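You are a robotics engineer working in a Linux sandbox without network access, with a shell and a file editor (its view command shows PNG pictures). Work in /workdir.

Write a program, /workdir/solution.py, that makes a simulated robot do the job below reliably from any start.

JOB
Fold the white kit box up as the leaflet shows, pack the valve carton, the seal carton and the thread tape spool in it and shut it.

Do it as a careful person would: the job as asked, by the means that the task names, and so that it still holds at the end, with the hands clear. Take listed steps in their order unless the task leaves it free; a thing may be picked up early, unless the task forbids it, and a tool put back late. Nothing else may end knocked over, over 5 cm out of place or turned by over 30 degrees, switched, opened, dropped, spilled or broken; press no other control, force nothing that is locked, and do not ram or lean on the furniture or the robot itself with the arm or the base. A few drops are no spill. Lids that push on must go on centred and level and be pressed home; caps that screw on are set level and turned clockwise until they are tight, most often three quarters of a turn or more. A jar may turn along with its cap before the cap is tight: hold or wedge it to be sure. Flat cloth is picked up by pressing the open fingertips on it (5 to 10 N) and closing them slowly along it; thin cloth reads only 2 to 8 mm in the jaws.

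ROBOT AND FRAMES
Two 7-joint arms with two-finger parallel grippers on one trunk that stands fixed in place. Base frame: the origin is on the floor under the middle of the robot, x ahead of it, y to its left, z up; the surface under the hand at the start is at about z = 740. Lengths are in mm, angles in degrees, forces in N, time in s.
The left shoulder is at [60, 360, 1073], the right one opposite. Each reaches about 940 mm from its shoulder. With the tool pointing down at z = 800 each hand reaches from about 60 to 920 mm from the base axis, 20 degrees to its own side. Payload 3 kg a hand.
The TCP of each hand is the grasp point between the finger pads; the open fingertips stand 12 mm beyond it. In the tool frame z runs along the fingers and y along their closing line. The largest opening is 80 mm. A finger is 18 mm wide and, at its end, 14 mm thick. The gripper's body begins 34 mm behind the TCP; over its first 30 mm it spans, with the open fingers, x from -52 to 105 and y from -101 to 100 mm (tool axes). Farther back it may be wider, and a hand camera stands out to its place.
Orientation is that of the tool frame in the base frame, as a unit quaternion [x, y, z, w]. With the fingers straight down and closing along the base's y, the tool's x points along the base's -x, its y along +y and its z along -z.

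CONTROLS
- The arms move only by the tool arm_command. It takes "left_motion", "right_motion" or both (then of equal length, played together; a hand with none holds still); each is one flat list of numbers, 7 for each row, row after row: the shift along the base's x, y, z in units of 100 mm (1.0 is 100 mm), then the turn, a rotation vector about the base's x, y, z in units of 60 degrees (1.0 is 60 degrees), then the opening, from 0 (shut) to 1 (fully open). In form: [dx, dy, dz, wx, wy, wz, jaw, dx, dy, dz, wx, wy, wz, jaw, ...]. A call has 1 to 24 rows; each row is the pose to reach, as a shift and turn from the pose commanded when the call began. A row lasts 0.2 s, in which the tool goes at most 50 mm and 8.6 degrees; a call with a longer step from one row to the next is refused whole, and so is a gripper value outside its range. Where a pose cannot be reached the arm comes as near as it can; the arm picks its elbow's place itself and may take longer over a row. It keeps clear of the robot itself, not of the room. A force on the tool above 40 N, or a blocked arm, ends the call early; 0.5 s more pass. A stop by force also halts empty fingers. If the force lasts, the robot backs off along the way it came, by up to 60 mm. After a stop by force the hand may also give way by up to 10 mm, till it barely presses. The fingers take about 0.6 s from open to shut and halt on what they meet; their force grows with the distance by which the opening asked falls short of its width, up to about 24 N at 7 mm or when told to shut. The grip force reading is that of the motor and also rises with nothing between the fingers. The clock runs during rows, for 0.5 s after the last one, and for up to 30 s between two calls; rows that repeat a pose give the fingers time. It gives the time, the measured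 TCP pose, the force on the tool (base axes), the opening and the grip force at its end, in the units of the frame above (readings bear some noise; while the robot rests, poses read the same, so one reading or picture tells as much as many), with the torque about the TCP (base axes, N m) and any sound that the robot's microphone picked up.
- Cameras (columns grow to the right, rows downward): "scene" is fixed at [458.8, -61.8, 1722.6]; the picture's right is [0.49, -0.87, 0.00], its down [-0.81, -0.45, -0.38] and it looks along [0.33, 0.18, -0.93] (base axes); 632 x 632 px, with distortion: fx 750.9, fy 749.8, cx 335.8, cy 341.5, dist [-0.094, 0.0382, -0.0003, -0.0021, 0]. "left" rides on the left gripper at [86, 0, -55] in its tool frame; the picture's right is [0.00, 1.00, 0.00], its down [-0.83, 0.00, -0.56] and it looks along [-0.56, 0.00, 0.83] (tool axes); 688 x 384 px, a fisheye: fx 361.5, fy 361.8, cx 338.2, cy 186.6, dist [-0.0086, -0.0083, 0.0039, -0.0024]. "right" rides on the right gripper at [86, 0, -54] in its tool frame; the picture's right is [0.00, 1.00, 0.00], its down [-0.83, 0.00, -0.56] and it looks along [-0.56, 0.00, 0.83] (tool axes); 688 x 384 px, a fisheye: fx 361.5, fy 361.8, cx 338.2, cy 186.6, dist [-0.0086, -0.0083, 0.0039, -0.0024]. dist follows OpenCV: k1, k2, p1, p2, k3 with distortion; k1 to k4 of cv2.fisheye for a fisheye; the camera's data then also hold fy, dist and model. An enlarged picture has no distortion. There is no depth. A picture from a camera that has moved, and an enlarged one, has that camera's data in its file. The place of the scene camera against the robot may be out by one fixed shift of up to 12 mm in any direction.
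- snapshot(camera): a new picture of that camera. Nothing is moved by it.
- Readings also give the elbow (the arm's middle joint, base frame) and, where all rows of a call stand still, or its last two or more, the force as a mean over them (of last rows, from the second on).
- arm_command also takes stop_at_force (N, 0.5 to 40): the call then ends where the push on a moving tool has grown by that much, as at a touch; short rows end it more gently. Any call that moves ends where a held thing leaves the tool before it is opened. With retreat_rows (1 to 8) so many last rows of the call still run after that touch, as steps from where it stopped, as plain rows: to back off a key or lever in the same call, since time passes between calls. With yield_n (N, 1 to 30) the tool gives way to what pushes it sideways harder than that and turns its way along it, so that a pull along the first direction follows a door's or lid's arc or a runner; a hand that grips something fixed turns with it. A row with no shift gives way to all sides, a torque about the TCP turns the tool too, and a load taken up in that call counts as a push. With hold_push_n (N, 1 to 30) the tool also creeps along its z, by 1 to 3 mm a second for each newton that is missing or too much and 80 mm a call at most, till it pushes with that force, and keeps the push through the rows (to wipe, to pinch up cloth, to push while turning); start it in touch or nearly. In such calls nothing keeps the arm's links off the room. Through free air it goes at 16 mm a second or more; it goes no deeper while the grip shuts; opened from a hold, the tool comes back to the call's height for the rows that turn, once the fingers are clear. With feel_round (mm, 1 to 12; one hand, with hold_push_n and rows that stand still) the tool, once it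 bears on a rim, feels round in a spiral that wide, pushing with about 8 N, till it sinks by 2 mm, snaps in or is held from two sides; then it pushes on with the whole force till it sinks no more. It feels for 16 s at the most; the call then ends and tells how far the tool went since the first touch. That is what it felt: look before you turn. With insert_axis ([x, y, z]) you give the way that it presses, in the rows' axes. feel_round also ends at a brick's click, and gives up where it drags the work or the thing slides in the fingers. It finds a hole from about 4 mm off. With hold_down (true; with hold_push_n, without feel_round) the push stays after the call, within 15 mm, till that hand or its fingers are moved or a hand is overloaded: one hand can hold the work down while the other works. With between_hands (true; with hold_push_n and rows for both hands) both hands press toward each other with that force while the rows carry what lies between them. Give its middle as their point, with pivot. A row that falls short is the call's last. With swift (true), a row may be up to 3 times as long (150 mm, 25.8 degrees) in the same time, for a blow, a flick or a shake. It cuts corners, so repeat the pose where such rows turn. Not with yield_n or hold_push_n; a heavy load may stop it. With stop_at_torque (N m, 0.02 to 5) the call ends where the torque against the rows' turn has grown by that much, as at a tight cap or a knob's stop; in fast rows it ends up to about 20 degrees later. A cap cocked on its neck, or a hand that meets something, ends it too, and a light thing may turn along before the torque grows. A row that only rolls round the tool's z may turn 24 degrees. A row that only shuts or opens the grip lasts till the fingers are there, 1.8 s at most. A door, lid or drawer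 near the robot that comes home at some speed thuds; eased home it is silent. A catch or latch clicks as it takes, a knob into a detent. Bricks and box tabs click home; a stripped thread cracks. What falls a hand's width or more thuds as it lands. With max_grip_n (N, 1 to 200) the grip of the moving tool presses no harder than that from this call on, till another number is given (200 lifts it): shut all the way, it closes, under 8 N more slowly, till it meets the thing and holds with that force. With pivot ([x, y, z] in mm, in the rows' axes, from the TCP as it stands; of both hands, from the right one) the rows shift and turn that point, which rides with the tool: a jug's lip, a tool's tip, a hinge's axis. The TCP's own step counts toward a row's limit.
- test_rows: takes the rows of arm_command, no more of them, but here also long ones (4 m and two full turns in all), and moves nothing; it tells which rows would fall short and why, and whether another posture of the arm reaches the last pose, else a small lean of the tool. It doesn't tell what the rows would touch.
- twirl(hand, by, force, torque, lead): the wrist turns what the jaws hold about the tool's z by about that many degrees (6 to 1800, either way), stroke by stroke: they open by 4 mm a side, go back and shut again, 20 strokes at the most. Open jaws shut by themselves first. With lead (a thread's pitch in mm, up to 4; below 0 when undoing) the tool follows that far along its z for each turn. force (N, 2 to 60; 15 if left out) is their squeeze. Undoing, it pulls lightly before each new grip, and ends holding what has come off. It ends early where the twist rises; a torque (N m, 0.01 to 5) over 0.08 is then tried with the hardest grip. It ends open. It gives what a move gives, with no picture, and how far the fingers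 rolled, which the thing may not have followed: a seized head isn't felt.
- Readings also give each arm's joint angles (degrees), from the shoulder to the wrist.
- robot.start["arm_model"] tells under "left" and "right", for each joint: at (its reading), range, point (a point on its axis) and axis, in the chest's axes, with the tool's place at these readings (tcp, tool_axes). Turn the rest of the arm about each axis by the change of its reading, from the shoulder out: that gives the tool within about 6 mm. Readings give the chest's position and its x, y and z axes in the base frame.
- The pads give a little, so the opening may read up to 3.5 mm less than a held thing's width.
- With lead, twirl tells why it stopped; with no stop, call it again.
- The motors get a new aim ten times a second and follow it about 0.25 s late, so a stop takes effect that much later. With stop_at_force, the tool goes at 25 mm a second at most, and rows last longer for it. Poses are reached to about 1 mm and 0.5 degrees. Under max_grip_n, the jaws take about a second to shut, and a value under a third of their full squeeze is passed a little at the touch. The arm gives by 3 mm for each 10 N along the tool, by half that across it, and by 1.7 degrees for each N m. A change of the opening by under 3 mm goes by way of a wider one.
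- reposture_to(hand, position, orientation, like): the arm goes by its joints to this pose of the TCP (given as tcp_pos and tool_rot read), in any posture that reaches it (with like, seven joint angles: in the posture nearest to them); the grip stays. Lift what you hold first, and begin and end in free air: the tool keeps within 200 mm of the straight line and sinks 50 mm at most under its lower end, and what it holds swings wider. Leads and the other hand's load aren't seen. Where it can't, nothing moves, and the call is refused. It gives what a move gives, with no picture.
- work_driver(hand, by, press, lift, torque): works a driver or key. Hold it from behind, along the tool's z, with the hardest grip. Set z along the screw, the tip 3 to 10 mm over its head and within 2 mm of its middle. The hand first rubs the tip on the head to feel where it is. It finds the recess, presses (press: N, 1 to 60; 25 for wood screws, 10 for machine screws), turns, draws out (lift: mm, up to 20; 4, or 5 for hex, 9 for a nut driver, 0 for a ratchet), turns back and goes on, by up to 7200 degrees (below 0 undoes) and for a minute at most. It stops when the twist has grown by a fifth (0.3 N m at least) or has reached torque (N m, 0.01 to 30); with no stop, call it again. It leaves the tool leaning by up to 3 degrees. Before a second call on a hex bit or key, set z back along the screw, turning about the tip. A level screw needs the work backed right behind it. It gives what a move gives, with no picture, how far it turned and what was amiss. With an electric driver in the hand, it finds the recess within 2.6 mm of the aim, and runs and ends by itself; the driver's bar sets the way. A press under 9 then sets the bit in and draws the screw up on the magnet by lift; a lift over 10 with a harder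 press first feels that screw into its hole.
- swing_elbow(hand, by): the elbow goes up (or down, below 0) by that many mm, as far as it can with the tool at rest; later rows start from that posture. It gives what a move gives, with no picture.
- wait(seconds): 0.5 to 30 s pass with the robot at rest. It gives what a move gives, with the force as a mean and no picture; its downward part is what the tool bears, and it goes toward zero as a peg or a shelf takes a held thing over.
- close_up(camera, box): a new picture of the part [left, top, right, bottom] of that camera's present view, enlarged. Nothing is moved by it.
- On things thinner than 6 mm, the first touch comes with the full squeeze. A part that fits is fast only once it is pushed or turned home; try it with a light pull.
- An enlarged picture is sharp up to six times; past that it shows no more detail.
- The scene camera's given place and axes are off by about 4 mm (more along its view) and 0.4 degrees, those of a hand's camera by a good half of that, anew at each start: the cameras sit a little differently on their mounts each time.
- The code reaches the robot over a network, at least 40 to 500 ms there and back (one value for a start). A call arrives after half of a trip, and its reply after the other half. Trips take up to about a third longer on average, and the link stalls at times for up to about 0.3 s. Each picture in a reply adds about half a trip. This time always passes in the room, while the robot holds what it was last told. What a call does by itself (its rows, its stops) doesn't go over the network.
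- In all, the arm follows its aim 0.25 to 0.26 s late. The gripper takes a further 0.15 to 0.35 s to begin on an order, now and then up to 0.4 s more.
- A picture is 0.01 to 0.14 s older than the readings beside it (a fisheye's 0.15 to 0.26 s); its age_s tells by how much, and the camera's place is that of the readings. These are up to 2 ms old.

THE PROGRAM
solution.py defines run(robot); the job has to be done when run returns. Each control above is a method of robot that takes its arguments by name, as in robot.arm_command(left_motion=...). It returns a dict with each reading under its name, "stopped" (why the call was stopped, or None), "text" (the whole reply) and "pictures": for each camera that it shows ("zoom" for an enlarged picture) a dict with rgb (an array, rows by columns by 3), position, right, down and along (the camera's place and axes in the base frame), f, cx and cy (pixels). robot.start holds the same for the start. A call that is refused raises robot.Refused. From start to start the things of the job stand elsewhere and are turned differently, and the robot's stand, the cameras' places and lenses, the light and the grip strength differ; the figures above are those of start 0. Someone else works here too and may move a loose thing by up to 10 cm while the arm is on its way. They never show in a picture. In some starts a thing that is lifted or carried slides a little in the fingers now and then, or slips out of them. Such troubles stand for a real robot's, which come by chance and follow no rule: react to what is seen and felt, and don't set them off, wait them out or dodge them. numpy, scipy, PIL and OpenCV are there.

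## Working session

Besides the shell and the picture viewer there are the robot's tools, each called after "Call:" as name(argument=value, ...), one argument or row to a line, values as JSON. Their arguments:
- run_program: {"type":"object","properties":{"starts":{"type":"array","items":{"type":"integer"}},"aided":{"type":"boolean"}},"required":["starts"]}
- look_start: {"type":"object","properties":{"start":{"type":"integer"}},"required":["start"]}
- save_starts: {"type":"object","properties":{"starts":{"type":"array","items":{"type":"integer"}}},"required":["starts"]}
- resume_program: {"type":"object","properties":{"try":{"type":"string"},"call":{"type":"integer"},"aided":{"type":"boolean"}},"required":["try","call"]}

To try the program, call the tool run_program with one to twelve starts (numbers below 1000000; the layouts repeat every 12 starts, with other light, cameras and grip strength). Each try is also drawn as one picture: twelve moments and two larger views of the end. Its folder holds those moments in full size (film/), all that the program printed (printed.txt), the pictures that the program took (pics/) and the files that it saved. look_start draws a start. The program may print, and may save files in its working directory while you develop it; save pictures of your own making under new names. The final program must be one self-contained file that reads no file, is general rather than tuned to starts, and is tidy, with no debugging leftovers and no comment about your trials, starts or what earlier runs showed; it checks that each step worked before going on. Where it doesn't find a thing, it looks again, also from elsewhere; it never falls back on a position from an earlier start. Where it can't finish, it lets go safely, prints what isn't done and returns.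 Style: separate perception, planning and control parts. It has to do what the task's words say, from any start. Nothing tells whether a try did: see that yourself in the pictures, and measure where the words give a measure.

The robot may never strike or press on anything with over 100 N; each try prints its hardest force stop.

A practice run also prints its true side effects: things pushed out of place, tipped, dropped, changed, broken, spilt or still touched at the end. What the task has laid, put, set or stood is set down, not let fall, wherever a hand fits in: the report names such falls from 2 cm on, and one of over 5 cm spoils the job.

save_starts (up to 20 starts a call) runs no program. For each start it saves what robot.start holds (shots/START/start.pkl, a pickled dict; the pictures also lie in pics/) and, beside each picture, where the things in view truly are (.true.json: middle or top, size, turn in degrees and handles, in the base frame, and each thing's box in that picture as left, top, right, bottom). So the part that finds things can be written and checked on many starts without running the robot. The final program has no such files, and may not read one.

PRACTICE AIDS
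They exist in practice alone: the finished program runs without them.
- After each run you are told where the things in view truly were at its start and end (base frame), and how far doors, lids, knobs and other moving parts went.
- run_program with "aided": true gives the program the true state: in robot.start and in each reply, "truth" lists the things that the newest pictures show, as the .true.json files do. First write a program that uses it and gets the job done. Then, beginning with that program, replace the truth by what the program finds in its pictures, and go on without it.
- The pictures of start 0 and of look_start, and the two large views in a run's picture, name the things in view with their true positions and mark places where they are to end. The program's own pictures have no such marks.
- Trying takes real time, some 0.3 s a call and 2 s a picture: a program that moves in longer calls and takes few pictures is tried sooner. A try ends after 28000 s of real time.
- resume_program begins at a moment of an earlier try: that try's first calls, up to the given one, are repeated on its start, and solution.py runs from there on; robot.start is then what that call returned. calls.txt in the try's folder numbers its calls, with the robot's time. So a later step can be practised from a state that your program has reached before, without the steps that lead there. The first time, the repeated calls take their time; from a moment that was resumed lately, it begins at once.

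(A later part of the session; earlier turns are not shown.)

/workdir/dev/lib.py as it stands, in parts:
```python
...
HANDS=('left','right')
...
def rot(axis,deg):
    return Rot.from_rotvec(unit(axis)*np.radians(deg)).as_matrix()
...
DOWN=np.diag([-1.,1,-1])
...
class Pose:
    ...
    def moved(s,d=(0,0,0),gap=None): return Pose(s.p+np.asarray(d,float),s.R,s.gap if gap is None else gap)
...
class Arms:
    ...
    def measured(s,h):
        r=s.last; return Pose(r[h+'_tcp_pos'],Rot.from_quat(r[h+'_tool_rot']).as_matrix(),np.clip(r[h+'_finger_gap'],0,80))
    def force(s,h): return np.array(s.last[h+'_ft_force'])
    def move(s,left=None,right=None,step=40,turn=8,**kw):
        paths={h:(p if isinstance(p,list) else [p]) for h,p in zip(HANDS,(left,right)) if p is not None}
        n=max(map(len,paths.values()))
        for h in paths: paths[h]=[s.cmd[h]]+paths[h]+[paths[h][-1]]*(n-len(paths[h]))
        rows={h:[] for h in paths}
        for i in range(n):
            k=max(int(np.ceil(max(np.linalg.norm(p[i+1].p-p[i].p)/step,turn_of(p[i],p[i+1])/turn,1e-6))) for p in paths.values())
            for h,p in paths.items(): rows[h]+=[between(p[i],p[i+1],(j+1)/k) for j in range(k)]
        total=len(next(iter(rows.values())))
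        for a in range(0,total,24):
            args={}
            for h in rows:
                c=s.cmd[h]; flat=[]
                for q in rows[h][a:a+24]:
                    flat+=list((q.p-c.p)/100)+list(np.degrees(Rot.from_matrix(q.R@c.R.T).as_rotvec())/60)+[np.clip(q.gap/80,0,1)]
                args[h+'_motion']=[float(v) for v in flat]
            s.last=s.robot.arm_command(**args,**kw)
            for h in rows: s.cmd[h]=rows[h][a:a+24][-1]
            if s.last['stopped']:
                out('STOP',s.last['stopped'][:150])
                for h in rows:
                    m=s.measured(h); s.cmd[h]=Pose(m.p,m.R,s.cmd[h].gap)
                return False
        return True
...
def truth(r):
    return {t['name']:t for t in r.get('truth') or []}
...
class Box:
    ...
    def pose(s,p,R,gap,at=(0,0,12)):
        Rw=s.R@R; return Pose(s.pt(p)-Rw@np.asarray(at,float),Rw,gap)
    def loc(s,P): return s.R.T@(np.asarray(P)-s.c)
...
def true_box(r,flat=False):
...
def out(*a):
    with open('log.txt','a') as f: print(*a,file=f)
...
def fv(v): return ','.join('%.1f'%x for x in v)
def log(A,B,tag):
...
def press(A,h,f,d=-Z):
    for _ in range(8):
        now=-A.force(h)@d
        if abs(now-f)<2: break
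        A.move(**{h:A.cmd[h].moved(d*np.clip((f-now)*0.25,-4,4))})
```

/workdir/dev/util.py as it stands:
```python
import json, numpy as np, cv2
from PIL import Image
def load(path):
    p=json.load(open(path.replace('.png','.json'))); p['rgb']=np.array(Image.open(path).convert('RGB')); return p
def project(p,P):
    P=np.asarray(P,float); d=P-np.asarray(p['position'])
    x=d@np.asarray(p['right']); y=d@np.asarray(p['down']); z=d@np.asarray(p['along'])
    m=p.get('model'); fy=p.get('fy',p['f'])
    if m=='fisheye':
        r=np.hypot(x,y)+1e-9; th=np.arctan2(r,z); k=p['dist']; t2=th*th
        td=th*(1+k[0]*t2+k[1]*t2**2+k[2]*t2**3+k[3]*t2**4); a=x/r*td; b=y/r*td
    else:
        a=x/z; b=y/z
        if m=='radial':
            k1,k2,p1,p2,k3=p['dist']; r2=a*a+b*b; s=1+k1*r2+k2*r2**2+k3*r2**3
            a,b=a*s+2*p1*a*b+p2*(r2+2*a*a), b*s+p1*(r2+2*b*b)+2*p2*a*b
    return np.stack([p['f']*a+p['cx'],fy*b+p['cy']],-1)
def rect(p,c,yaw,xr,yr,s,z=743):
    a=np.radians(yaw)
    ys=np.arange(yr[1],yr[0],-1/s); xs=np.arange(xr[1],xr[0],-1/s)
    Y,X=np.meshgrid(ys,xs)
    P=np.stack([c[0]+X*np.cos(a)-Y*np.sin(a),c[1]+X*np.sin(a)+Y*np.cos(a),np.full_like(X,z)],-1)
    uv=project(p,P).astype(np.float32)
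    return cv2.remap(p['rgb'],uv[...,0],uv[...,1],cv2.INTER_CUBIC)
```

```bash
cd /workdir && sed -i "s/abs(PREV.get(n,0)-t\['now'\])>=1: s+=f\"{n}={t\['now'\]:.0f} \"/abs(PREV.get(n,0)-t['now'])>=0.45: s+=f\"{n}={t['now']:.1f} \"/" dev/lib.py && cat > dev/e2.py <<'E'
def ang(A,n): return truth(A.last)['white kit box '+n]['now']
def run(robot):
    A=Arms(robot); cam=robot.start['pictures']['scene']; B=true_box(robot.start,True)
    RR=rot(X,25)@rot(Z,90)@DOWN
    at=(0,-40,12); y=35
    RL=rot(Z,-90)@DOWN
    A.move(left=B.pose([-146,y,60],RL,80,at),right=B.pose([-20,-25,60],RR,0))
    A.move(right=B.pose([-20,-25,8],RR,0))
    press(A,'right',30); log(A,B,'hold')
    for tilt in (2.5,8):
        RL=rot(Y,-tilt)@rot(Z,-90)@DOWN   # tool y = +X
        A.move(left=B.pose([-146,y,8],RL,80,at))
        z=14*np.sin(np.radians(tilt))
        A.move(left=B.pose([-146,y,z],RL,80,at))
        for x in (-135,-131,-129,-127,-125,-123):
            A.move(left=B.pose([x,y,z],RL,80,at),step=3); log(A,B,f'x{x}')
            if (B.R.T@A.force('left'))[0]<-12: break
        r=53; x0=x+r
        for a in (1,2,2.5,3,3.5,4,4.5,5,6,7,8,10,12,15,20,30,45,60,75):
            c,s=np.cos(np.radians(a)),np.sin(np.radians(a))
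            k=np.clip((a-20)/40,0,1)
            A.move(left=[B.pose([x0*(1-k)-84*k-r*c-1.5*s,y,z+r*s-8*k],RL,80,at)]*3,step=2); m=A.measured('left'); log(A,B,f'a{a} '+fv(B.loc(m.p+m.R@at)))
            if a>7 and ang(A,'left side')<3: break
        else: break
    else: return
    B=true_box(A.last)
    for a in (75,90,105,120,135):
        c,s=np.cos(np.radians(a)),np.sin(np.radians(a))
        A.move(left=[B.pose([-110,y,45],RL,80,at),B.pose([-86.5-45*c-1.5*s,y,45*s],RL,80,at)],step=8); log(A,B,f'a{a}')
        A.last=robot.wait(seconds=2); log(A,B,'+2'); out(A.force('left'))
        A.move(left=[B.pose([-100,y,45],RL,80,at),B.pose([-145,y,45],RL,80,at)],step=8); log(A,B,'rel')
        A.last=robot.wait(seconds=5); log(A,B,'rel+5'); out(A.force('left'))
E
cat dev/lib.py dev/e2.py > solution.py
```

```text
(no output)
```

Call:
run_program(
  starts=[0],
  aided=true,
)

```text
start 0: the program ran to its end; ended at 54 s after 47 calls; force stops 1, the hardest at 40 N; side effects: kit box is still touched; picture: runs/008_start0/film.png
truly, at the start (base frame, mm): white kit box middle [703.0, 132.0, 741.0], turned 4.0 degrees; valve carton middle [878.0, -72.0, 750.0], turned -50.0 degrees; white kit box inside top [703.0, 134.0, 743.0], turned 4.0 degrees; seal carton middle [789.0, -182.0, 750.0], turned -87.0 degrees; thread tape spool middle [663.0, -193.0, 749.0], turned -80.0 degrees; white kit box left back ear middle [582.0, 242.0, 741.0], turned to 0.0 degrees (shut 90.0, open 0.0); white kit box back wall middle [694.0, 250.0, 741.0], turned to 0.0 degrees (shut 90.0, open 0.0); white kit box left lid wing middle [584.0, 359.0, 741.0], turned to 0.0 degrees (shut 90.0, open 0.0); white kit box lid middle [687.0, 363.0, 741.0], turned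 to -0.0 degrees (shut 90.0, open 0.0); white kit box left side middle [590.0, 124.0, 741.0], turned to -0.0 degrees (shut 90.0, open 0.0); white kit box left front ear middle [598.0, 7.0, 741.0], turned to -0.0 degrees (shut 90.0, open 0.0); white kit box right back ear middle [807.0, 257.0, 741.0], turned to 0.0 degrees (shut 90.0, open 0.0); white kit box inner wall middle [715.0, -45.0, 741.0], turned to 0.0 degrees (shut 90.0, open 0.0); white kit box right lid wing middle [789.0, 373.0, 741.0], turned to 0.0 degrees (shut 90.0, open 0.0); white kit box wall top middle [713.0, -16.0, 741.0], turned to 0.0 degrees (shut 90.0, open 0.0); white kit box lid flap middle [679.0, 471.0, 741.0], turned to -0.0 degrees (shut 90.0, open 0.0)
truly, at the end (base frame, mm): white kit box middle [718.0, 131.0, 741.0], turned 1.0 degrees; valve carton middle [878.0, -72.0, 750.0], turned -50.0 degrees; white kit box inside top [718.0, 132.0, 743.0], turned 1.0 degrees; seal carton middle [789.0, -182.0, 750.0], turned -87.0 degrees; thread tape spool middle [663.0, -193.0, 749.0], turned -80.0 degrees; white kit box left side middle [605.0, 128.0, 742.0], turned to 0.5 degrees (shut 90.0, open 0.0); white kit box left back ear middle [602.0, 245.0, 742.0], turned to 0.1 degrees (shut 90.0, open 0.0); white kit box front wall middle [721.0, 13.0, 742.0], turned to 0.0 degrees (shut 90.0, open 0.0); white kit box left front ear middle [608.0, 10.0, 742.0], turned to 0.0 degrees (shut 90.0, open 0.0); white kit box wall top middle [722.0, -17.0, 742.0], turned to -0.0 degrees (shut 90.0, open 0.0); white kit box back wall middle [715.0, 249.0, 741.0], turned to 0.0 degrees (shut 90.0, open 0.0); white kit box right side middle [831.0, 134.0, 742.0], turned to 0.0 degrees (shut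 90.0, open 0.0); white kit box inner wall middle [723.0, -47.0, 742.0], turned to -0.0 degrees (shut 90.0, open 0.0); white kit box right front ear middle [834.0, 16.0, 742.0], turned to 0.0 degrees (shut 90.0, open 0.0); white kit box left lid wing middle [610.0, 363.0, 742.0], turned to 0.0 degrees (shut 90.0, open 0.0); white kit box right back ear middle [828.0, 251.0, 742.0], turned to 0.1 degrees (shut 90.0, open 0.0)
truly, parts that move: white kit box left back ear turns from 90 (shut) to 0 (open) degrees: 0 at the start, 0 to 0.1 on the way, 0.1 at the end; white kit box back wall turns from 90 (shut) to 0 (open) degrees: 0 at the start, 0 to 0 on the way, 0 at the end; white kit box left lid wing turns from 90 (shut) to 0 (open) degrees: 0 at the start, 0 to 0 on the way, 0 at the end; white kit box lid turns from 90 (shut) to 0 (open) degrees: -0 at the start, -0 to -0 on the way, -0 at the end; white kit box left side turns from 90 (shut) to 0 (open) degrees: -0 at the start, -0 to 1.9 on the way, 0.5 at the end; white kit box left front ear turns from 90 (shut) to 0 (open) degrees: -0 at the start, -0 to -0 on the way, 0 at the end; white kit box right back ear turns from 90 (shut) to 0 (open) degrees: 0 at the start, 0 to 0.1 on the way, 0.1 at the end; white kit box inner wall turns from 90 (shut) to 0 (open) degrees: 0 at the start, 0 to 0 on the way, -0 at the end
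```

```bash
/workdir/L
```

```text
/workdir/runs/008_start0 13:03
hold     t10 |l e-1.1,-0.5,1.1 |r F-12.6,-6.9,29.0 e1.5,0.0,16.9 | box 704,133,741 yaw 4 tilt 0 
x-135    t14 |l F-5.7,0.3,0.8 e-2.0,-0.0,0.1 |r F-7.3,-4.9,28.6 e2.5,0.4,16.8 | box 705,133,741 yaw 4 tilt 0 
x-131    t15 |l F-9.4,1.8,1.9 e-4.2,0.2,-0.2 |r F-3.7,-2.8,26.7 e3.6,0.3,16.9 | box 706,133,741 yaw 4 tilt 0 
x-129    t16 |l F-11.4,2.8,3.6 e-5.2,0.3,-0.2 |r F-1.5,-1.5,26.8 e4.2,0.4,16.9 | box 707,133,741 yaw 4 tilt 0 
STOP stopped in row 1 (right hand): the force on the tool passed its limit at 40 N (the readings are from after the stop); the commanded pose is now the me
x-127    t17 |l F1.3,0.2,1.8 |r F0.6,0.7,3.2 e6.2,-0.3,17.5 | box 709,132,741 yaw 3 tilt 0 
x-125    t18 |l F-5.0,1.8,2.3 |r F1.9,-2.0,3.7 e6.4,-0.7,17.4 | box 715,131,741 yaw 2 tilt 0 
x-123    t19 |l F-5.8,1.7,5.2 e-2.1,0.1,-0.3 |r F2.0,-1.1,3.3 e6.3,-0.6,17.4 | box 716,131,741 yaw 2 tilt 0 
a1 -125.2,35.4,0.6 t20 |l F-4.3,0.6,2.5 e-2.1,0.2,-1.3 |r F1.0,-1.4,2.8 e6.3,-0.5,17.4 | 
a2 -124.0,35.9,1.1 t21 |l F-2.4,1.7,-0.1 e-0.9,0.8,-1.6 |r F1.7,-1.3,1.9 e6.2,-0.2,17.4 | box 717,131,741 yaw 2 tilt 0 
a2.5 -124.0,35.9,1.1 t22 |l F-3.6,1.1,0.2 e-0.9,0.8,-2.1 |r F1.9,-1.5,2.9 e6.2,-0.2,17.4 | 
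a3 -123.9,35.7,1.9 t24 |l F-2.3,2.1,0.0 e-0.9,0.6,-1.7 |r F1.8,-0.5,3.6 e6.2,-0.2,17.4 | LS=1.2 
a3.5 -123.9,35.7,1.9 t25 |l F-2.5,1.1,-1.3 e-0.9,0.6,-2.2 |r F0.5,-1.1,3.8 e6.2,-0.2,17.4 | 
a4 -123.7,35.8,2.7 t26 |l F-3.1,-0.3,-0.6 e-0.7,0.7,-1.7 |r F1.4,-0.8,3.0 e6.2,-0.2,17.4 | LS=1.9 
a4.5 -123.4,35.2,4.3 t28 |l F-2.0,0.7,-0.2 |r F2.2,-0.3,3.1 e6.2,-0.1,17.3 | box 718,131,741 yaw 2 tilt 0 
a5 -123.4,35.3,4.3 t29 |l F-2.0,-0.4,-0.5 |r F1.9,-0.7,2.7 e6.2,-0.1,17.3 | 
a6 -122.8,35.1,6.0 t30 |l |r F1.3,-0.4,1.7 e6.0,0.0,17.3 | box 717,131,741 yaw 2 tilt 0 LS=1.3 
a7 -122.9,35.0,6.8 t31 |l |r F0.8,-0.8,3.2 e6.0,0.0,17.3 | 
a8 -122.9,35.0,6.7 t33 |l |r F0.0,-0.9,3.4 e6.0,0.0,17.3 | 
x-135    t36 |l F-3.9,0.4,5.5 |r F1.3,0.0,2.6 e5.7,0.2,17.3 | 
x-131    t37 |l F-3.6,-1.0,5.4 |r F0.4,-0.5,3.3 e5.7,0.2,17.3 | 
x-129    t38 |l F1.4,-0.8,1.2 |r F0.1,-0.5,3.1 e5.7,0.2,17.3 | 
x-127    t38 |l F-0.4,0.9,3.1 |r F-0.6,-0.6,3.4 e5.7,0.2,17.3 | 
x-125    t39 |l F-1.4,0.2,3.2 |r F0.1,0.4,2.5 e5.7,0.2,17.3 | 
x-123    t40 |l F-4.2,-1.0,3.9 |r F0.4,-0.1,4.0 e5.7,0.2,17.3 | 
a1 -123.7,35.0,2.3 t42 |l F-2.5,-0.6,1.0 |r F1.1,-0.5,2.9 e5.7,0.2,17.3 | 
a2 -122.3,34.9,3.1 t43 |l |r F1.5,-0.8,3.5 e5.9,0.1,17.3 | box 718,131,741 yaw 1 tilt 0 
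a2.5 -122.4,34.8,3.6 t44 |l F1.3,-0.5,0.1 |r F0.6,0.2,3.6 e5.9,0.1,17.3 | LS=0.5 
a3 -122.4,34.8,3.6 t45 |l |r F1.0,-0.5,4.1 e5.9,0.1,17.3 | 
a3.5 -122.6,34.9,4.7 t46 |l |r F0.6,0.8,3.6 e5.9,0.1,17.3 | 
a4 -122.6,34.9,4.7 t48 |l |r F0.8,-0.7,2.6 e5.9,0.1,17.3 | 
a4.5 -122.6,35.1,5.7 t49 |l |r F0.5,1.1,3.7 e5.9,0.1,17.3 | 
a5 -122.6,35.1,5.7 t50 |l |r F0.3,-0.1,3.2 e5.9,0.1,17.3 | 
a6 -122.8,34.9,6.7 t52 |l |r F0.2,-0.4,3.7 e5.9,0.1,17.3 | 
a7 -122.7,34.8,8.1 t53 |l |r F0.9,0.2,4.0 e5.9,0.1,17.3 | 
a8 -122.7,34.7,8.1 t54 |l |r F2.0,-0.2,3.6 e5.9,0.1,17.3 | 
```

```bash
cd /workdir && cat > dev/e2.py <<'E'
def ang(A,n): return truth(A.last)['white kit box '+n]['now']
def run(robot):
    A=Arms(robot); cam=robot.start['pictures']['scene']; B=true_box(robot.start,True)
    RR=rot(X,25)@rot(Z,90)@DOWN
    at=(0,-40,12); y=35
    RL=rot(Z,-90)@DOWN
    A.move(left=B.pose([-146,y,60],RL,80,at),right=B.pose([-20,-25,60],RR,0))
    A.move(right=B.pose([-20,-25,8],RR,0))
    press(A,'right',22); log(A,B,'hold')
    for tilt in (2.0,):
        RL=rot(Y,-tilt)@rot(Z,-90)@DOWN   # tool y = +X
        A.move(left=B.pose([-146,y,8],RL,80,at))
        z=14*np.sin(np.radians(tilt))
        A.move(left=B.pose([-146,y,z],RL,80,at))
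        for x in (-135,-131,-127,-125,-123):
            A.move(left=B.pose([x,y,z],RL,80,at),step=1); log(A,B,f'x{x}')
            if (B.R.T@A.force('left'))[0]<-12: break
        r=53; x0=x+r
        for a in (1,2,3,4,5,6,7,8,10,12,15,20,30):
            c,s=np.cos(np.radians(a)),np.sin(np.radians(a))
            k=np.clip((a-20)/40,0,1)
            A.move(left=[B.pose([x0*(1-k)-84*k-r*c-1.5*s,y,z+r*s-8*k],RL,80,at)]*5,step=2); m=A.measured('left'); log(A,B,f'a{a} '+fv(B.loc(m.p+m.R@at)))
            if a>7 and ang(A,'left side')<3: break
    A.move(left=B.pose([-230,y,60],RL,80,at))
    press(A,'right',8)
    A.move(right=A.cmd['right'].moved([-70,0,0]),step=6); log(A,B,'drag')
    A.move(right=A.measured('right').moved([0,0,10],0))
    B=true_box(A.last)
    A.move(right=B.pose([0,-25,8],RR,0))
    press(A,'right',20); log(A,B,'hold')
    RT=rot(Y,-40)@rot(Z,-90)@DOWN
    A.move(left=B.pose([-160,y,-8],RT,80,at))
    for p in ((-131,-4),(-131,3),(-131,8),(-131,14),(-128,22),(-120,32)):
        A.move(left=[B.pose([p[0],y,p[1]],RT,80,at)]*6,step=5); log(A,B,str(p)); out(A.force('left'))
    B=true_box(A.last)
    for a in (60,90,105,120,135):
        c,s=np.cos(np.radians(a)),np.sin(np.radians(a))
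        A.move(left=[B.pose([-120,y,30],RL,80,at),B.pose([-110,y,38],RL,80,at),B.pose([-86.5-45*c-1.5*s,y,45*s],RL,80,at)],step=8); log(A,B,f'a{a}')
        A.last=robot.wait(seconds=2); log(A,B,'+2'); out(A.force('left'))
        A.move(left=[B.pose([-110,y,35],RL,80,at),B.pose([-145,y,15],RL,80,at)],step=8); log(A,B,'rel')
        A.last=robot.wait(seconds=5); log(A,B,'rel+5')
    A.last=robot.wait(seconds=30); log(A,B,'rel+35')
E
cat dev/lib.py dev/e2.py > solution.py
```

```text
(no output)
```

Call:
run_program(
  starts=[0],
  aided=true,
)

```text
start 0: the program ran to its end; ended at 165 s after 65 calls; force stops 2, the hardest at 40 N; side effects: kit box is still touched; picture: runs/009_start0/film.png
truly, at the start (base frame, mm): white kit box middle [703.0, 132.0, 741.0], turned 4.0 degrees; valve carton middle [878.0, -72.0, 750.0], turned -50.0 degrees; white kit box inside top [703.0, 134.0, 743.0], turned 4.0 degrees; seal carton middle [789.0, -182.0, 750.0], turned -87.0 degrees; thread tape spool middle [663.0, -193.0, 749.0], turned -80.0 degrees; white kit box left back ear middle [582.0, 242.0, 741.0], turned to 0.0 degrees (shut 90.0, open 0.0); white kit box back wall middle [694.0, 250.0, 741.0], turned to 0.0 degrees (shut 90.0, open 0.0); white kit box left lid wing middle [584.0, 359.0, 741.0], turned to 0.0 degrees (shut 90.0, open 0.0); white kit box lid middle [687.0, 363.0, 741.0], turned to -0.0 degrees (shut 90.0, open 0.0); white kit box left side middle [590.0, 124.0, 741.0], turned to -0.0 degrees (shut 90.0, open 0.0); white kit box left front ear middle [598.0, 7.0, 741.0], turned to -0.0 degrees (shut 90.0, open 0.0); white kit box right back ear middle [807.0, 257.0, 741.0], turned to 0.0 degrees (shut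 90.0, open 0.0); white kit box inner wall middle [715.0, -45.0, 741.0], turned to 0.0 degrees (shut 90.0, open 0.0); white kit box right lid wing middle [789.0, 373.0, 741.0], turned to 0.0 degrees (shut 90.0, open 0.0); white kit box wall top middle [713.0, -16.0, 741.0], turned to 0.0 degrees (shut 90.0, open 0.0); white kit box lid flap middle [679.0, 471.0, 741.0], turned to -0.0 degrees (shut 90.0, open 0.0)
truly, at the end (base frame, mm): white kit box middle [673.0, 129.0, 741.0], turned -3.0 degrees; valve carton middle [878.0, -72.0, 750.0], turned -50.0 degrees; white kit box inside top [673.0, 131.0, 743.0], turned -3.0 degrees; seal carton middle [789.0, -182.0, 750.0], turned -87.0 degrees; thread tape spool middle [663.0, -193.0, 749.0], turned -80.0 degrees; white kit box left side middle [560.0, 135.0, 742.0], turned to 0.9 degrees (shut 90.0, open 0.0); white kit box left back ear middle [567.0, 253.0, 742.0], turned to 0.0 degrees (shut 90.0, open 0.0); white kit box front wall middle [666.0, 11.0, 741.0], turned to 0.0 degrees (shut 90.0, open 0.0); white kit box right side middle [786.0, 122.0, 742.0], turned to 0.0 degrees (shut 90.0, open 0.0); white kit box wall top middle [664.0, -19.0, 742.0], turned to -0.0 degrees (shut 90.0, open 0.0); white kit box back wall middle [679.0, 247.0, 741.0], turned to 0.0 degrees (shut 90.0, open 0.0); white kit box right front ear middle [779.0, 5.0, 742.0], turned to -0.0 degrees (shut 90.0, open 0.0); white kit box left front ear middle [553.0, 18.0, 742.0], turned to 0.0 degrees (shut 90.0, open 0.0); white kit box inner wall middle [662.0, -48.0, 742.0], turned to -0.0 degrees (shut 90.0, open 0.0); white kit box right back ear middle [792.0, 240.0, 742.0], turned to 0.1 degrees (shut 90.0, open 0.0); white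 kit box left lid wing middle [584.0, 369.0, 742.0], turned to 0.1 degrees (shut 90.0, open 0.0)
truly, parts that move: white kit box left back ear turns from 90 (shut) to 0 (open) degrees: 0 at the start, 0 to 0.1 on the way, 0 at the end; white kit box back wall turns from 90 (shut) to 0 (open) degrees: 0 at the start, 0 to 0 on the way, 0 at the end; white kit box left lid wing turns from 90 (shut) to 0 (open) degrees: 0 at the start, 0 to 0.1 on the way, 0.1 at the end; white kit box lid turns from 90 (shut) to 0 (open) degrees: -0 at the start, -0 to -0 on the way, -0 at the end; white kit box left side turns from 90 (shut) to 0 (open) degrees: -0 at the start, -0 to 1 on the way, 0.9 at the end; white kit box left front ear turns from 90 (shut) to 0 (open) degrees: -0 at the start, -0 to -0 on the way, 0 at the end; white kit box right back ear turns from 90 (shut) to 0 (open) degrees: 0 at the start, 0 to 0.1 on the way, 0.1 at the end; white kit box inner wall turns from 90 (shut) to 0 (open) degrees: 0 at the start, 0 to 0 on the way, -0 at the end
```

```bash
/workdir/L
```

```text
/workdir/runs/009_start0 13:05
hold     t8 |l F0.5,-1.3,-0.1 |r F-8.0,-4.6,20.7 e1.5,0.3,11.9 | box 704,133,741 yaw 4 tilt 0 
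x-135    t13 |l F-4.9,0.1,0.7 e-2.3,-0.0,0.2 |r F-5.0,-2.7,20.0 e2.3,0.5,12.0 | 
x-131    t15 |l F-9.4,1.5,3.3 e-3.4,0.5,0.2 |r F1.6,-0.1,18.0 e3.9,0.3,12.1 | box 707,133,741 yaw 4 tilt 0 
STOP stopped in row 4 (right hand): the force on the tool passed its limit at 40 N (the readings are from after the stop); the commanded pose is now the me
x-127    t16 |l |r e5.3,-0.8,12.5 | box 708,132,741 yaw 3 tilt 0 
x-125    t19 |l F-5.1,1.4,3.7 |r F0.6,-1.3,2.4 e5.1,-0.2,12.4 | box 716,131,741 yaw 3 tilt 0 
x-123    t20 |l F-4.0,1.1,2.5 |r F1.3,-1.2,2.1 e5.1,-0.3,12.4 | box 717,131,741 yaw 3 tilt 0 
a1 -123.4,34.7,0.7 t22 |l F-1.9,0.2,1.4 |r F1.8,-0.3,2.5 e5.2,-0.3,12.4 | box 718,131,741 yaw 3 tilt 0 
a2 -122.9,35.3,1.6 t24 |l F-2.2,0.6,-0.2 |r F1.2,0.0,2.0 e5.2,-0.2,12.4 | box 718,131,741 yaw 2 tilt 0 LS=0.8 
a3 -122.9,35.1,2.7 t25 |l |r F0.8,-0.8,2.7 e5.1,-0.2,12.4 | 
a4 -122.9,34.3,3.9 t27 |l F-2.3,0.2,0.5 |r F0.7,-0.4,3.4 e5.1,-0.2,12.4 | 
a5 -123.0,34.4,4.7 t28 |l F-1.1,0.3,-0.7 |r F1.0,0.0,3.1 e5.1,-0.2,12.4 | 
a6 -122.0,34.7,5.7 t30 |l |r F0.9,0.7,2.2 e5.1,-0.2,12.4 | 
a7 -121.9,34.7,5.7 t32 |l e0.9,-0.2,-1.4 |r F-0.0,-0.4,2.8 e5.1,-0.1,12.4 | 
a8 -122.1,34.8,7.2 t33 |l |r F0.9,0.3,2.6 e5.1,-0.2,12.4 | 
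drag     t40 |l |r F2.3,-0.3,7.6 e6.7,-0.6,15.4 | box 671,128,741 yaw -3 tilt 0 
hold     t49 |l |r F-6.2,-4.1,18.2 e6.0,1.1,22.2 | box 672,129,741 yaw -3 tilt 0 
(-131, -4) t55 |l F-24.3,3.5,-1.5 e-11.2,0.1,-2.4 rot2 |r F-4.7,-3.4,17.1 e6.1,1.3,22.4 | 
[-24.1   4.9  -1.5]
(-131, 3) t57 |l F-23.7,6.1,-17.6 e-11.4,0.0,-8.9 rot2 |r F-5.6,-3.4,17.6 e6.2,1.3,22.4 | 
[-23.3   7.4 -17.6]
(-131, 8) t58 |l F-23.8,3.1,-18.2 e-11.3,-0.9,-9.8 rot2 |r F-5.0,-3.2,17.2 e6.3,1.3,22.4 | 
[-23.6   4.4 -18.2]
STOP stopped in row 3 (left hand): the force on the tool passed its limit at 40 N (the readings are from after the stop); the commanded pose is now the mea
(-131, 14) t60 |l |r F-0.9,-0.7,1.9 e6.6,1.2,22.7 | 
[ 0.1 -0.3  0.8]
(-128, 22) t62 |l |r F-0.7,-0.4,2.5 e6.5,1.2,22.7 | 
[-0.4  0.2  0.5]
(-120, 32) t65 |l |r F-0.7,0.2,3.1 e6.5,1.2,22.7 | 
[-0.3  0.9  0.1]
a60      t67 |l |r F-0.9,0.4,2.9 e6.6,1.1,22.7 | 
+2       t70 |l |r F-1.7,-0.1,3.1 e6.6,1.1,22.7 | 
[-0.2  0.2 -0.5]
rel      t72 |l |r F-1.0,-0.1,2.0 e6.6,1.1,22.7 | 
rel+5    t77 |l |r F-0.7,-0.9,2.4 e6.6,1.1,22.7 | 
a90      t80 |l |r F0.4,-0.6,3.8 e6.6,1.1,22.7 | 
+2       t82 |l |r F0.6,-0.1,2.1 e6.6,1.1,22.7 | 
[ 0.   0.6 -0.2]
rel      t85 |l |r F-0.6,-0.6,2.3 e6.6,1.1,22.7 | 
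rel+5    t91 |l |r F-0.9,0.7,3.1 e6.6,1.1,22.7 | 
a105     t94 |l |r F0.3,-0.3,2.4 e6.6,1.1,22.7 | 
+2       t96 |l |r F-0.7,-0.0,2.4 e6.6,1.1,22.7 | 
[ 0.1 -0.8  0.1]
rel      t99 |l |r F0.0,0.0,2.3 e6.6,1.1,22.7 | 
rel+5    t105 |l |r F-0.3,-0.6,2.3 e6.6,1.1,22.7 | 
a120     t108 |l F-1.8,0.3,-0.3 |r F1.0,0.2,1.8 e7.4,0.9,22.5 | 
+2       t110 |l F-1.7,0.5,-0.7 |r F3.3,-0.5,1.7 e7.3,0.9,22.5 | 
[-1.7  0.6 -0.7]
rel      t113 |l |r F-0.6,0.5,2.3 e6.6,1.0,22.5 | 
rel+5    t119 |l |r F0.2,-1.0,3.3 e6.6,1.0,22.5 | 
a135     t122 |l F-11.9,-0.8,4.0 e-3.2,-1.0,-0.0 |r F10.7,0.9,0.9 e10.7,-0.9,22.5 | box 674,128,741 yaw -3 tilt 0 
+2       t125 |l F-11.5,-1.5,3.9 e-3.1,-1.0,-0.0 |r F12.2,0.7,0.2 e10.7,-0.9,22.5 | 
[-11.6  -0.8   3.9]
rel      t128 |l |r F-0.5,-0.5,2.1 e6.7,0.9,22.6 | box 673,129,741 yaw -3 tilt 0 
rel+5    t134 |l |r F0.1,-0.4,2.7 e6.7,0.9,22.6 | 
rel+35   t164 |l |r F0.6,-0.5,3.7 e6.7,1.0,22.6 | 
```

```bash
cd /workdir/dev && cat > top.py <<'E'
from util import *
ims=[]
for i in range(12):
    p=load(f'../shots/{i}/pics/000_scene.png'); s=0.42
    im=rect(p,(0,0),0,(400,1150),(-450,750),s,740)
    ov=im.copy()
    for x in range(500,1101,100): v=int((1150-x)*s); cv2.line(ov,(0,v),(2000,v),(255,0,0),1); cv2.putText(im,str(x),(0,v),0,0.35,(255,255,0))
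    for y in range(-400,701,200): u=int((750-y)*s); cv2.line(ov,(u,0),(u,2000),(255,0,0),1); cv2.putText(im,str(y),(u,10),0,0.35,(255,255,0))
    ims.append(cv2.addWeighted(im,.75,ov,.25,0))
Image.fromarray(np.vstack([np.hstack(ims[k*3:k*3+3]) for k in range(4)])).save('../tmp/top.png')
E
python3 top.py
```

```text
(no output)
```

View /workdir/tmp/top.png

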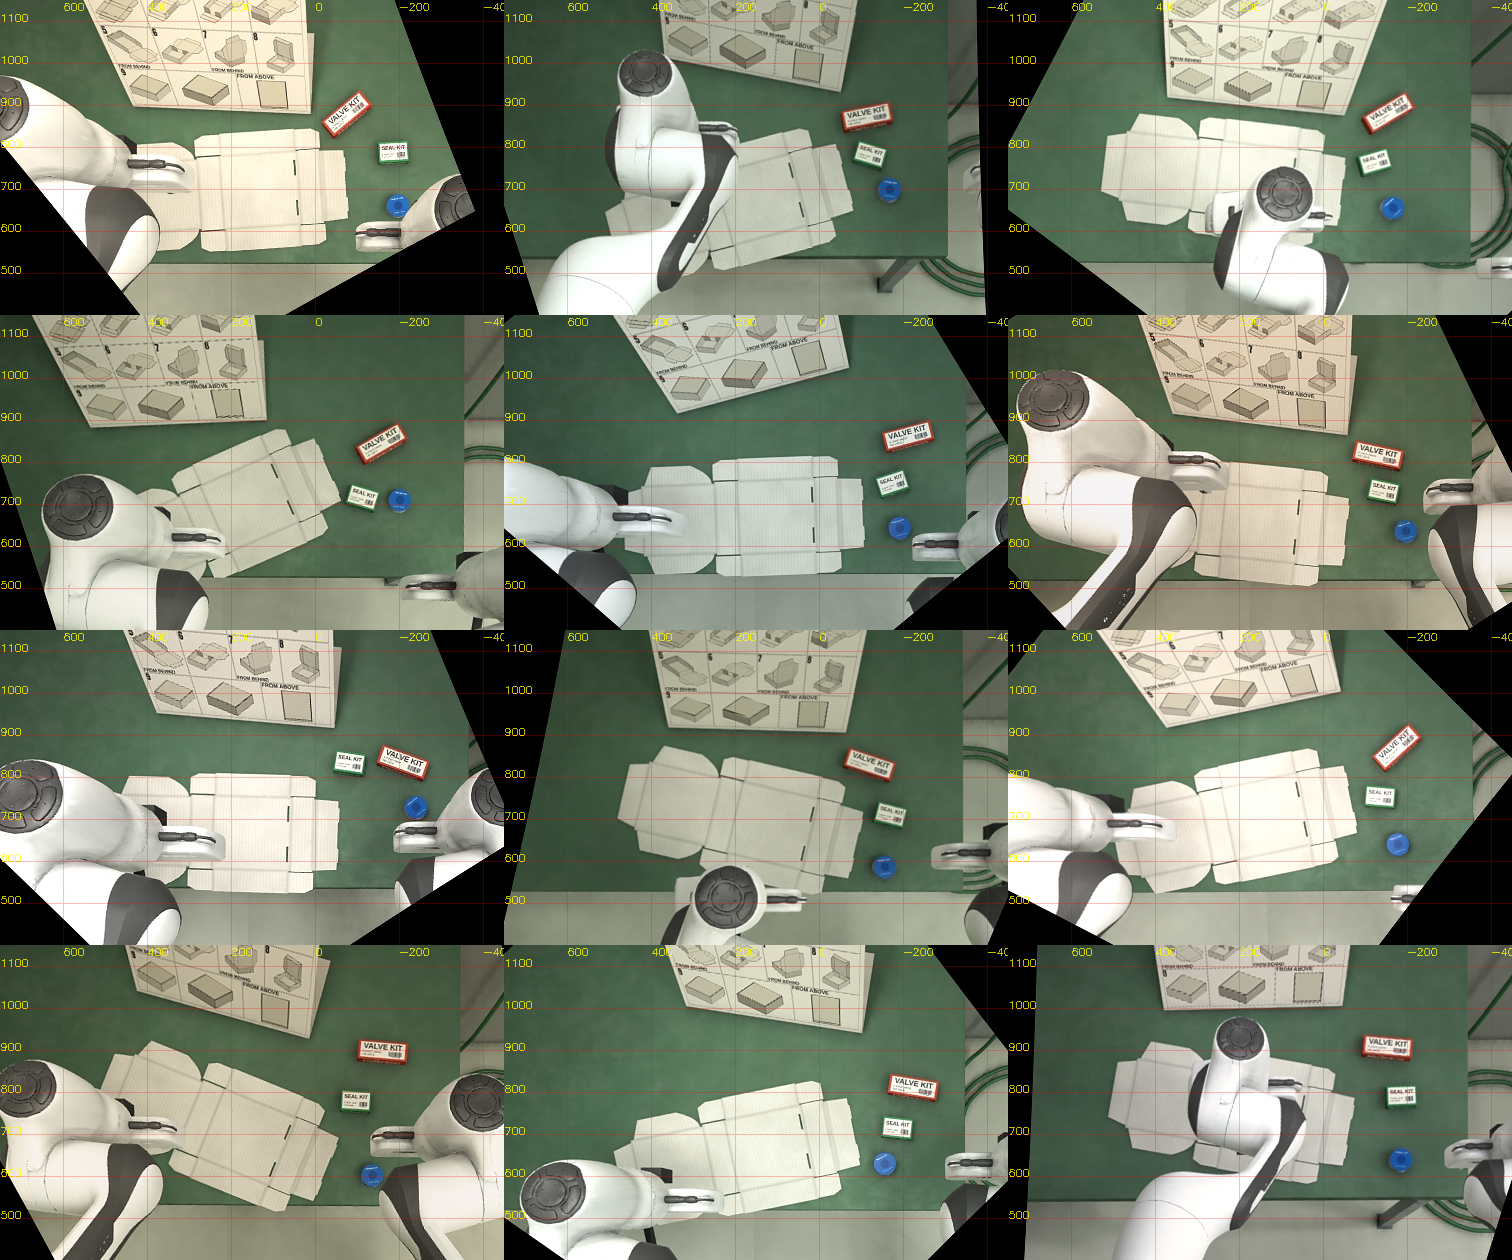

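```bash
cd /workdir && python3 - <<'E'
s=open('dev/lib.py').read()
s=s.replace("s.last['stopped'][:150]","s.last['stopped'][:260]")
s=s.replace("""                for h in rows:
                    m=s.measured(h)""","""                for h in set(rows)|{h for h in HANDS if f'({h} hand' in s.last['stopped']}:
                    m=s.measured(h)""")
s+='''
def ang(A,n):
    t=truth(A.last).get('white kit box '+n); return t['now'] if t else None
'''
open('dev/lib.py','w').write(s)
E
cat > dev/e2.py <<'E'
def run(robot):
    A=Arms(robot); cam=robot.start['pictures']['scene']; B=true_box(robot.start,True)
    RR=rot(X,25)@rot(Z,90)@DOWN
    at=(0,-40,12); y=60
    RL=rot(Z,-90)@DOWN
    A.move(left=B.pose([0,70,60],DOWN,80)); A.move(left=B.pose([0,70,4],DOWN,80))
    press(A,'left',8); log(A,B,'press')
    for i in range(3):
        A.move(left=A.cmd['left'].moved([-14,0,0]),step=4); log(A,B,'drag '+fv(A.measured('left').p))
    A.move(left=A.cmd['left'].moved([0,0,50]))
    B=true_box(A.last,True)
    RT=rot(Y,-35)@rot(Z,-90)@DOWN
    A.move(left=B.pose([-165,y,40],RT,80,at))
    A.move(left=B.pose([-165,y,-6],RT,80,at),right=B.pose([-20,-45,60],RR,0))
    A.move(right=B.pose([-20,-45,8],RR,0))
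    press(A,'right',15); log(A,B,'hold')
    for p in ((-131,-4),(-131,2),(-131,4),(-131,8),(-131,14),(-128,22),(-120,32)):
        A.move(left=[B.pose([p[0],y,p[1]],RT,80,at)]*10,step=5); log(A,B,str(p)+fv(A.force('left')))
    B=true_box(A.last)
    for a in (60,90,105,120,135):
        c,s=np.cos(np.radians(a)),np.sin(np.radians(a))
        A.move(left=[B.pose([-130,y,20],RT,80,at),B.pose([-110,y,38],RT,80,at),B.pose([-86.5-45*c-1.5*s,y,45*s],RL,80,at)],step=8); log(A,B,f'a{a}')
        A.last=robot.wait(seconds=2); log(A,B,'+2 '+fv(A.force('left')))
        A.move(left=[B.pose([-120,y,30],RT,80,at),B.pose([-135,y,5],RT,80,at)],step=8); log(A,B,'rel')
        A.last=robot.wait(seconds=5); log(A,B,'rel+5 '+fv(A.force('left')))
    A.last=robot.wait(seconds=30); log(A,B,'rel+35')
E
cat dev/lib.py dev/e2.py > solution.py
```

```text
(no output)
```

Call:
run_program(
  starts=[6],
  aided=true,
)

```text
start 6: the program ran to its end; ended at 146 s after 44 calls; force stops 1, the hardest at 40 N; side effects: kit box is still touched; picture: runs/010_start6/film.png
truly, at the start (base frame, mm): white kit box middle [658.0, 163.0, 741.0], turned -1.0 degrees; valve carton middle [820.0, -192.0, 750.0], turned -110.0 degrees; white kit box inside top [658.0, 164.0, 743.0], turned -1.0 degrees; seal carton middle [819.0, -68.0, 750.0], turned -98.0 degrees; thread tape spool middle [716.0, -223.0, 749.0], turned -52.0 degrees; white kit box left side middle [545.0, 166.0, 741.0], turned to -0.0 degrees (shut 90.0, open 0.0); white kit box left back ear middle [548.0, 283.0, 741.0], turned to 0.0 degrees (shut 90.0, open 0.0); white kit box inner wall middle [653.0, -15.0, 741.0], turned to 0.0 degrees (shut 90.0, open 0.0); white kit box back wall middle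 [661.0, 281.0, 741.0], turned to -0.0 degrees (shut 90.0, open 0.0); white kit box left front ear middle [542.0, 48.0, 741.0], turned to -0.0 degrees (shut 90.0, open 0.0); white kit box wall top middle [654.0, 14.0, 741.0], turned to 0.0 degrees (shut 90.0, open 0.0); white kit box front wall middle [655.0, 44.0, 741.0], turned to -0.0 degrees (shut 90.0, open 0.0); white kit box left lid wing middle [561.0, 400.0, 741.0], turned to 0.0 degrees (shut 90.0, open 0.0); white kit box lid middle [664.0, 394.0, 741.0], turned to -0.0 degrees (shut 90.0, open 0.0); white kit box right side middle [771.0, 160.0, 741.0], turned to -0.0 degrees (shut 90.0, open 0.0); white kit box right back ear middle [774.0, 277.0, 741.0], turned to 0.0 degrees (shut 90.0, open 0.0)
truly, at the end (base frame, mm): white kit box middle [657.0, 161.0, 741.0], turned -8.0 degrees; valve carton middle [820.0, -192.0, 750.0], turned -110.0 degrees; white kit box inside top [657.0, 163.0, 743.0], turned -8.0 degrees; seal carton middle [819.0, -68.0, 750.0], turned -98.0 degrees; thread tape spool middle [716.0, -223.0, 749.0], turned -52.0 degrees; white kit box left side middle [547.0, 177.0, 752.0], turned to 23.1 degrees (shut 90.0, open 0.0); white kit box front wall middle [640.0, 44.0, 742.0], turned to 0.4 degrees (shut 90.0, open 0.0); white kit box left back ear middle [564.0, 293.0, 752.0], turned to 0.0 degrees (shut 90.0, open 0.0); white kit box wall top middle [636.0, 14.0, 742.0], turned to -0.0 degrees (shut 90.0, open 0.0); white kit box left front ear middle [530.0, 61.0, 752.0], turned to 0.1 degrees (shut 90.0, open 0.0); white kit box inner wall middle [631.0, -15.0, 742.0], turned to -0.0 degrees (shut 90.0, open 0.0); white kit box back wall middle [674.0, 278.0, 741.0],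 turned to 0.0 degrees (shut 90.0, open 0.0); white kit box right side middle [769.0, 144.0, 742.0], turned to 0.2 degrees (shut 90.0, open 0.0); white kit box right front ear middle [752.0, 28.0, 742.0], turned to 0.9 degrees (shut 90.0, open 0.0); white kit box left lid wing middle [589.0, 408.0, 742.0], turned to 0.0 degrees (shut 90.0, open 0.0); white kit box right back ear middle [786.0, 261.0, 742.0], turned to 0.0 degrees (shut 90.0, open 0.0)
truly, parts that move: white kit box left side turns from 90 (shut) to 0 (open) degrees: -0 at the start, -0 to 38.9 on the way, 23.1 at the end; white kit box left back ear turns from 90 (shut) to 0 (open) degrees: 0 at the start, 0 to 0.1 on the way, 0 at the end; white kit box inner wall turns from 90 (shut) to 0 (open) degrees: 0 at the start, 0 to 0 on the way, -0 at the end; white kit box back wall turns from 90 (shut) to 0 (open) degrees: -0 at the start, -1.5 to 0.1 on the way, 0 at the end; white kit box left front ear turns from 90 (shut) to 0 (open) degrees: -0 at the start, -0 to 0.1 on the way, 0.1 at the end; white kit box wall top turns from 90 (shut) to 0 (open) degrees: 0 at the start, 0 to 0 on the way, -0 at the end; white kit box front wall turns from 90 (shut) to 0 (open) degrees: -0 at the start, -0 to 1.4 on the way, 0.4 at the end; white kit box left lid wing turns from 90 (shut) to 0 (open) degrees: 0 at the start, 0 to 0 on the way, 0 at the end
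```

```bash
/workdir/L
```

```text
/workdir/runs/010_start6 13:07
press    t6 |l F-0.3,1.7,7.0 e0.7,0.5,3.3 |r | box 658,163,741 yaw -1 tilt 0 
drag 647.4,232.9,755.3 t7 |l F2.0,0.1,4.1 e1.9,0.2,3.3 |r | box 652,162,741 yaw -2 tilt 0 
drag 633.0,232.8,755.1 t8 |l F2.8,0.2,7.5 e1.5,0.1,3.1 |r | box 645,162,741 yaw -2 tilt 0 
drag 619.6,232.7,755.1 t10 |l F3.5,-0.7,8.0 e2.1,0.0,3.1 |r | box 638,162,741 yaw -1 tilt 0 
hold     t22 |l |r F-4.5,-2.6,13.2 e0.1,0.2,7.1 | 
(-131, -4)-3.3,1.8,-0.1 t26 |l F-3.3,1.7,-0.1 |r F-0.8,-2.6,11.5 e1.7,0.2,7.3 | box 640,162,741 yaw -2 tilt 0 LS=1.3 
(-131, 2)-3.0,1.5,-1.9 t28 |l F-3.0,1.4,-1.9 |r F-0.6,-2.2,11.4 e1.8,0.2,7.3 | LS=6.9 
(-131, 4)-2.3,1.4,-2.3 t31 |l F-2.3,1.3,-2.3 |r F-0.1,-0.8,12.4 e1.9,0.3,7.3 | LS=9.2 
(-131, 8)-1.7,0.3,-3.5 t33 |l F-1.7,0.3,-3.5 |r F-1.4,-1.3,12.6 e2.0,0.6,7.4 | box 641,162,742 yaw -2 tilt 0 LS=12.0 
(-131, 14)-1.7,-0.2,-3.6 t36 |l F-1.7,-0.2,-3.6 |r F-0.8,-0.8,12.7 e1.9,0.7,7.6 | box 641,162,743 yaw -2 tilt 1 LS=15.0 RFE=1.1 FW=1.1 BW=-1.3 
(-128, 22)-3.0,2.0,-3.2 t39 |l F-3.1,1.9,-3.2 |r F0.4,-0.5,11.9 e2.2,0.9,7.8 | box 641,163,743 yaw -3 tilt 1 LS=23.8 LID=-0.6 
(-120, 32)-2.9,2.1,-2.5 t42 |l F-3.0,2.0,-2.5 |r F2.5,-0.0,12.2 e2.7,0.9,7.5 | box 642,162,742 yaw -3 tilt 1 LS=38.9 BW=-0.8 LID=-0.1 
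STOP stopped in row 11 (right hand): the force on the tool passed its limit at 40 N (the readings are from after the stop); the commanded pose is now the measured one
a60      t45 |l |r g7.8 | box 654,158,741 yaw -9 tilt 0 LS=23.5 FW=0.5 BW=0.1 
+2 0.5,-0.2,0.3 t48 |l |r F-0.7,0.8,0.8 | box 655,158,741 yaw -8 tilt 0 
rel      t50 |l |r | 
rel+5 -0.1,0.2,0.5 t56 |l |r | 
a90      t58 |l F-0.1,-1.1,1.1 |r | 
+2 0.1,0.4,-0.1 t61 |l |r | box 655,158,742 yaw -8 tilt 0 
rel      t64 |l |r | box 655,159,742 yaw -8 tilt 0 
rel+5 0.7,0.2,-0.2 t70 |l |r | box 655,159,741 yaw -8 tilt 0 
a105     t73 |l e-0.8,-1.5,0.6 |r | box 656,159,741 yaw -8 tilt 0 
+2 0.2,-0.3,-0.1 t76 |l |r | 
rel      t79 |l e-0.9,-1.3,0.1 |r | box 656,160,741 yaw -8 tilt 0 
rel+5 -0.5,0.5,0.4 t85 |l |r | 
a120     t88 |l |r | 
+2 0.3,-0.2,0.0 t91 |l |r | 
rel      t94 |l e-0.7,-1.5,0.5 |r | 
rel+5 -0.1,-0.2,-0.1 t100 |l e-0.6,-1.4,0.5 |r | 
a135     t103 |l |r | box 657,161,742 yaw -8 tilt 0 
+2 0.5,-1.0,0.5 t106 |l |r | 
rel      t110 |l |r F-0.3,-0.2,1.8 | 
rel+5 -0.1,-1.2,0.4 t115 |l |r | box 657,161,741 yaw -8 tilt 0 
rel+35   t146 |l F1.4,-0.1,-0.9 |r | 
```

```bash
cd /workdir && python3 - <<'E'
s=open('dev/lib.py').read()
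s=s.replace("""            if s.last['stopped']:""","""            with open('rec.jsonl','a') as f: print(json.dumps({'r':{k:v for k,v in s.last.items() if k not in ('text','pictures')},'cmd':{h:[s.cmd[h].p.tolist(),s.cmd[h].R.tolist(),s.cmd[h].gap] for h in HANDS}}),file=f)
            if s.last['stopped']:""")
open('dev/lib.py','w').write(s)
E
cat > dev/e4.py <<'E'
def run(robot):
    A=Arms(robot); cam=robot.start['pictures']['scene']; B=true_box(robot.start,True)
    RL=rot(Z,-90)@DOWN
    def P(x,z,phi,g): return B.pose([x,0,z],rot(Y,-phi)@RL,g,(0,-g/2-14,12))
    A.move(left=P(48,60,-1,80),right=Pose([500,-350,1000],DOWN,80)); A.move(left=P(48,4,-1,80))
    press(A,'left',22); log(A,B,'press')
    z=B.loc(A.cmd['left'].p+A.cmd['left'].R@[0,-54,12])[2]
    def tip():
        m=A.measured('left'); return fv(B.loc(m.p+m.R@[0,m.gap/2,12])[[0,2]])+' G%.0f'%A.last['left_grasp_force']
    for g in (76,72,68):
        A.move(left=[P(48+(80-g)/2,z,-1,g)]*3); log(A,B,f'g{g} '+tip())
    for th in (3,6,10,15,22,30,40,50,60,70):
        c,s=np.cos(np.radians(th)),np.sin(np.radians(th))
        d=np.array([86.5+53.5*c-54,53.5*s-1.5-th/7])
        A.move(left=[P(54,z,np.degrees(np.arctan2(d[1],d[0])),np.hypot(*d)-14-4-min(th,10)*0.2)]*2,turn=1); log(A,B,f'th{th} '+tip())
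    A.move(left=A.cmd['left'].moved([0,0,0],80)); log(A,B,'open')
    A.move(left=A.cmd['left'].moved([10,0,70],80)); log(A,B,'up')
    th0=ang(A,'right side')
    if th0<30: return
    B=true_box(A.last)
    def G(th,g,r=34): return B.pose([86.5+r*np.cos(np.radians(th)),0,1.5+r*np.sin(np.radians(th))],rot(Y,90-th)@RL,g)
    for tgt,hold in ((90,0),(90,30),(105,0),(115,0),(124,0),(124,30)):
        th0=max(57,ang(A,'right side'))
        A.move(left=[G(th0,40,65),G(th0,40)]); A.move(left=[G(th0,0)]*3); log(A,B,'grip G%.0f'%A.last['left_grasp_force'])
        A.move(left=[G(t,0) for t in np.linspace(th0,tgt,12)]+[G(tgt,0)]*5); log(A,B,f'to {tgt} T{A.last["left_ft_torque"]}')
        if hold: A.last=robot.wait(seconds=hold); log(A,B,f'held T{A.last["left_ft_torque"]}')
        A.move(left=[G(tgt-15,0),G(tgt-15,50),G(tgt-15,50),G(tgt-20,50)],turn=4); log(A,B,'rel')
    A.last=robot.wait(seconds=30); log(A,B,'rel+30')
E
cat dev/lib.py dev/e4.py > solution.py
```

```text
(no output)
```

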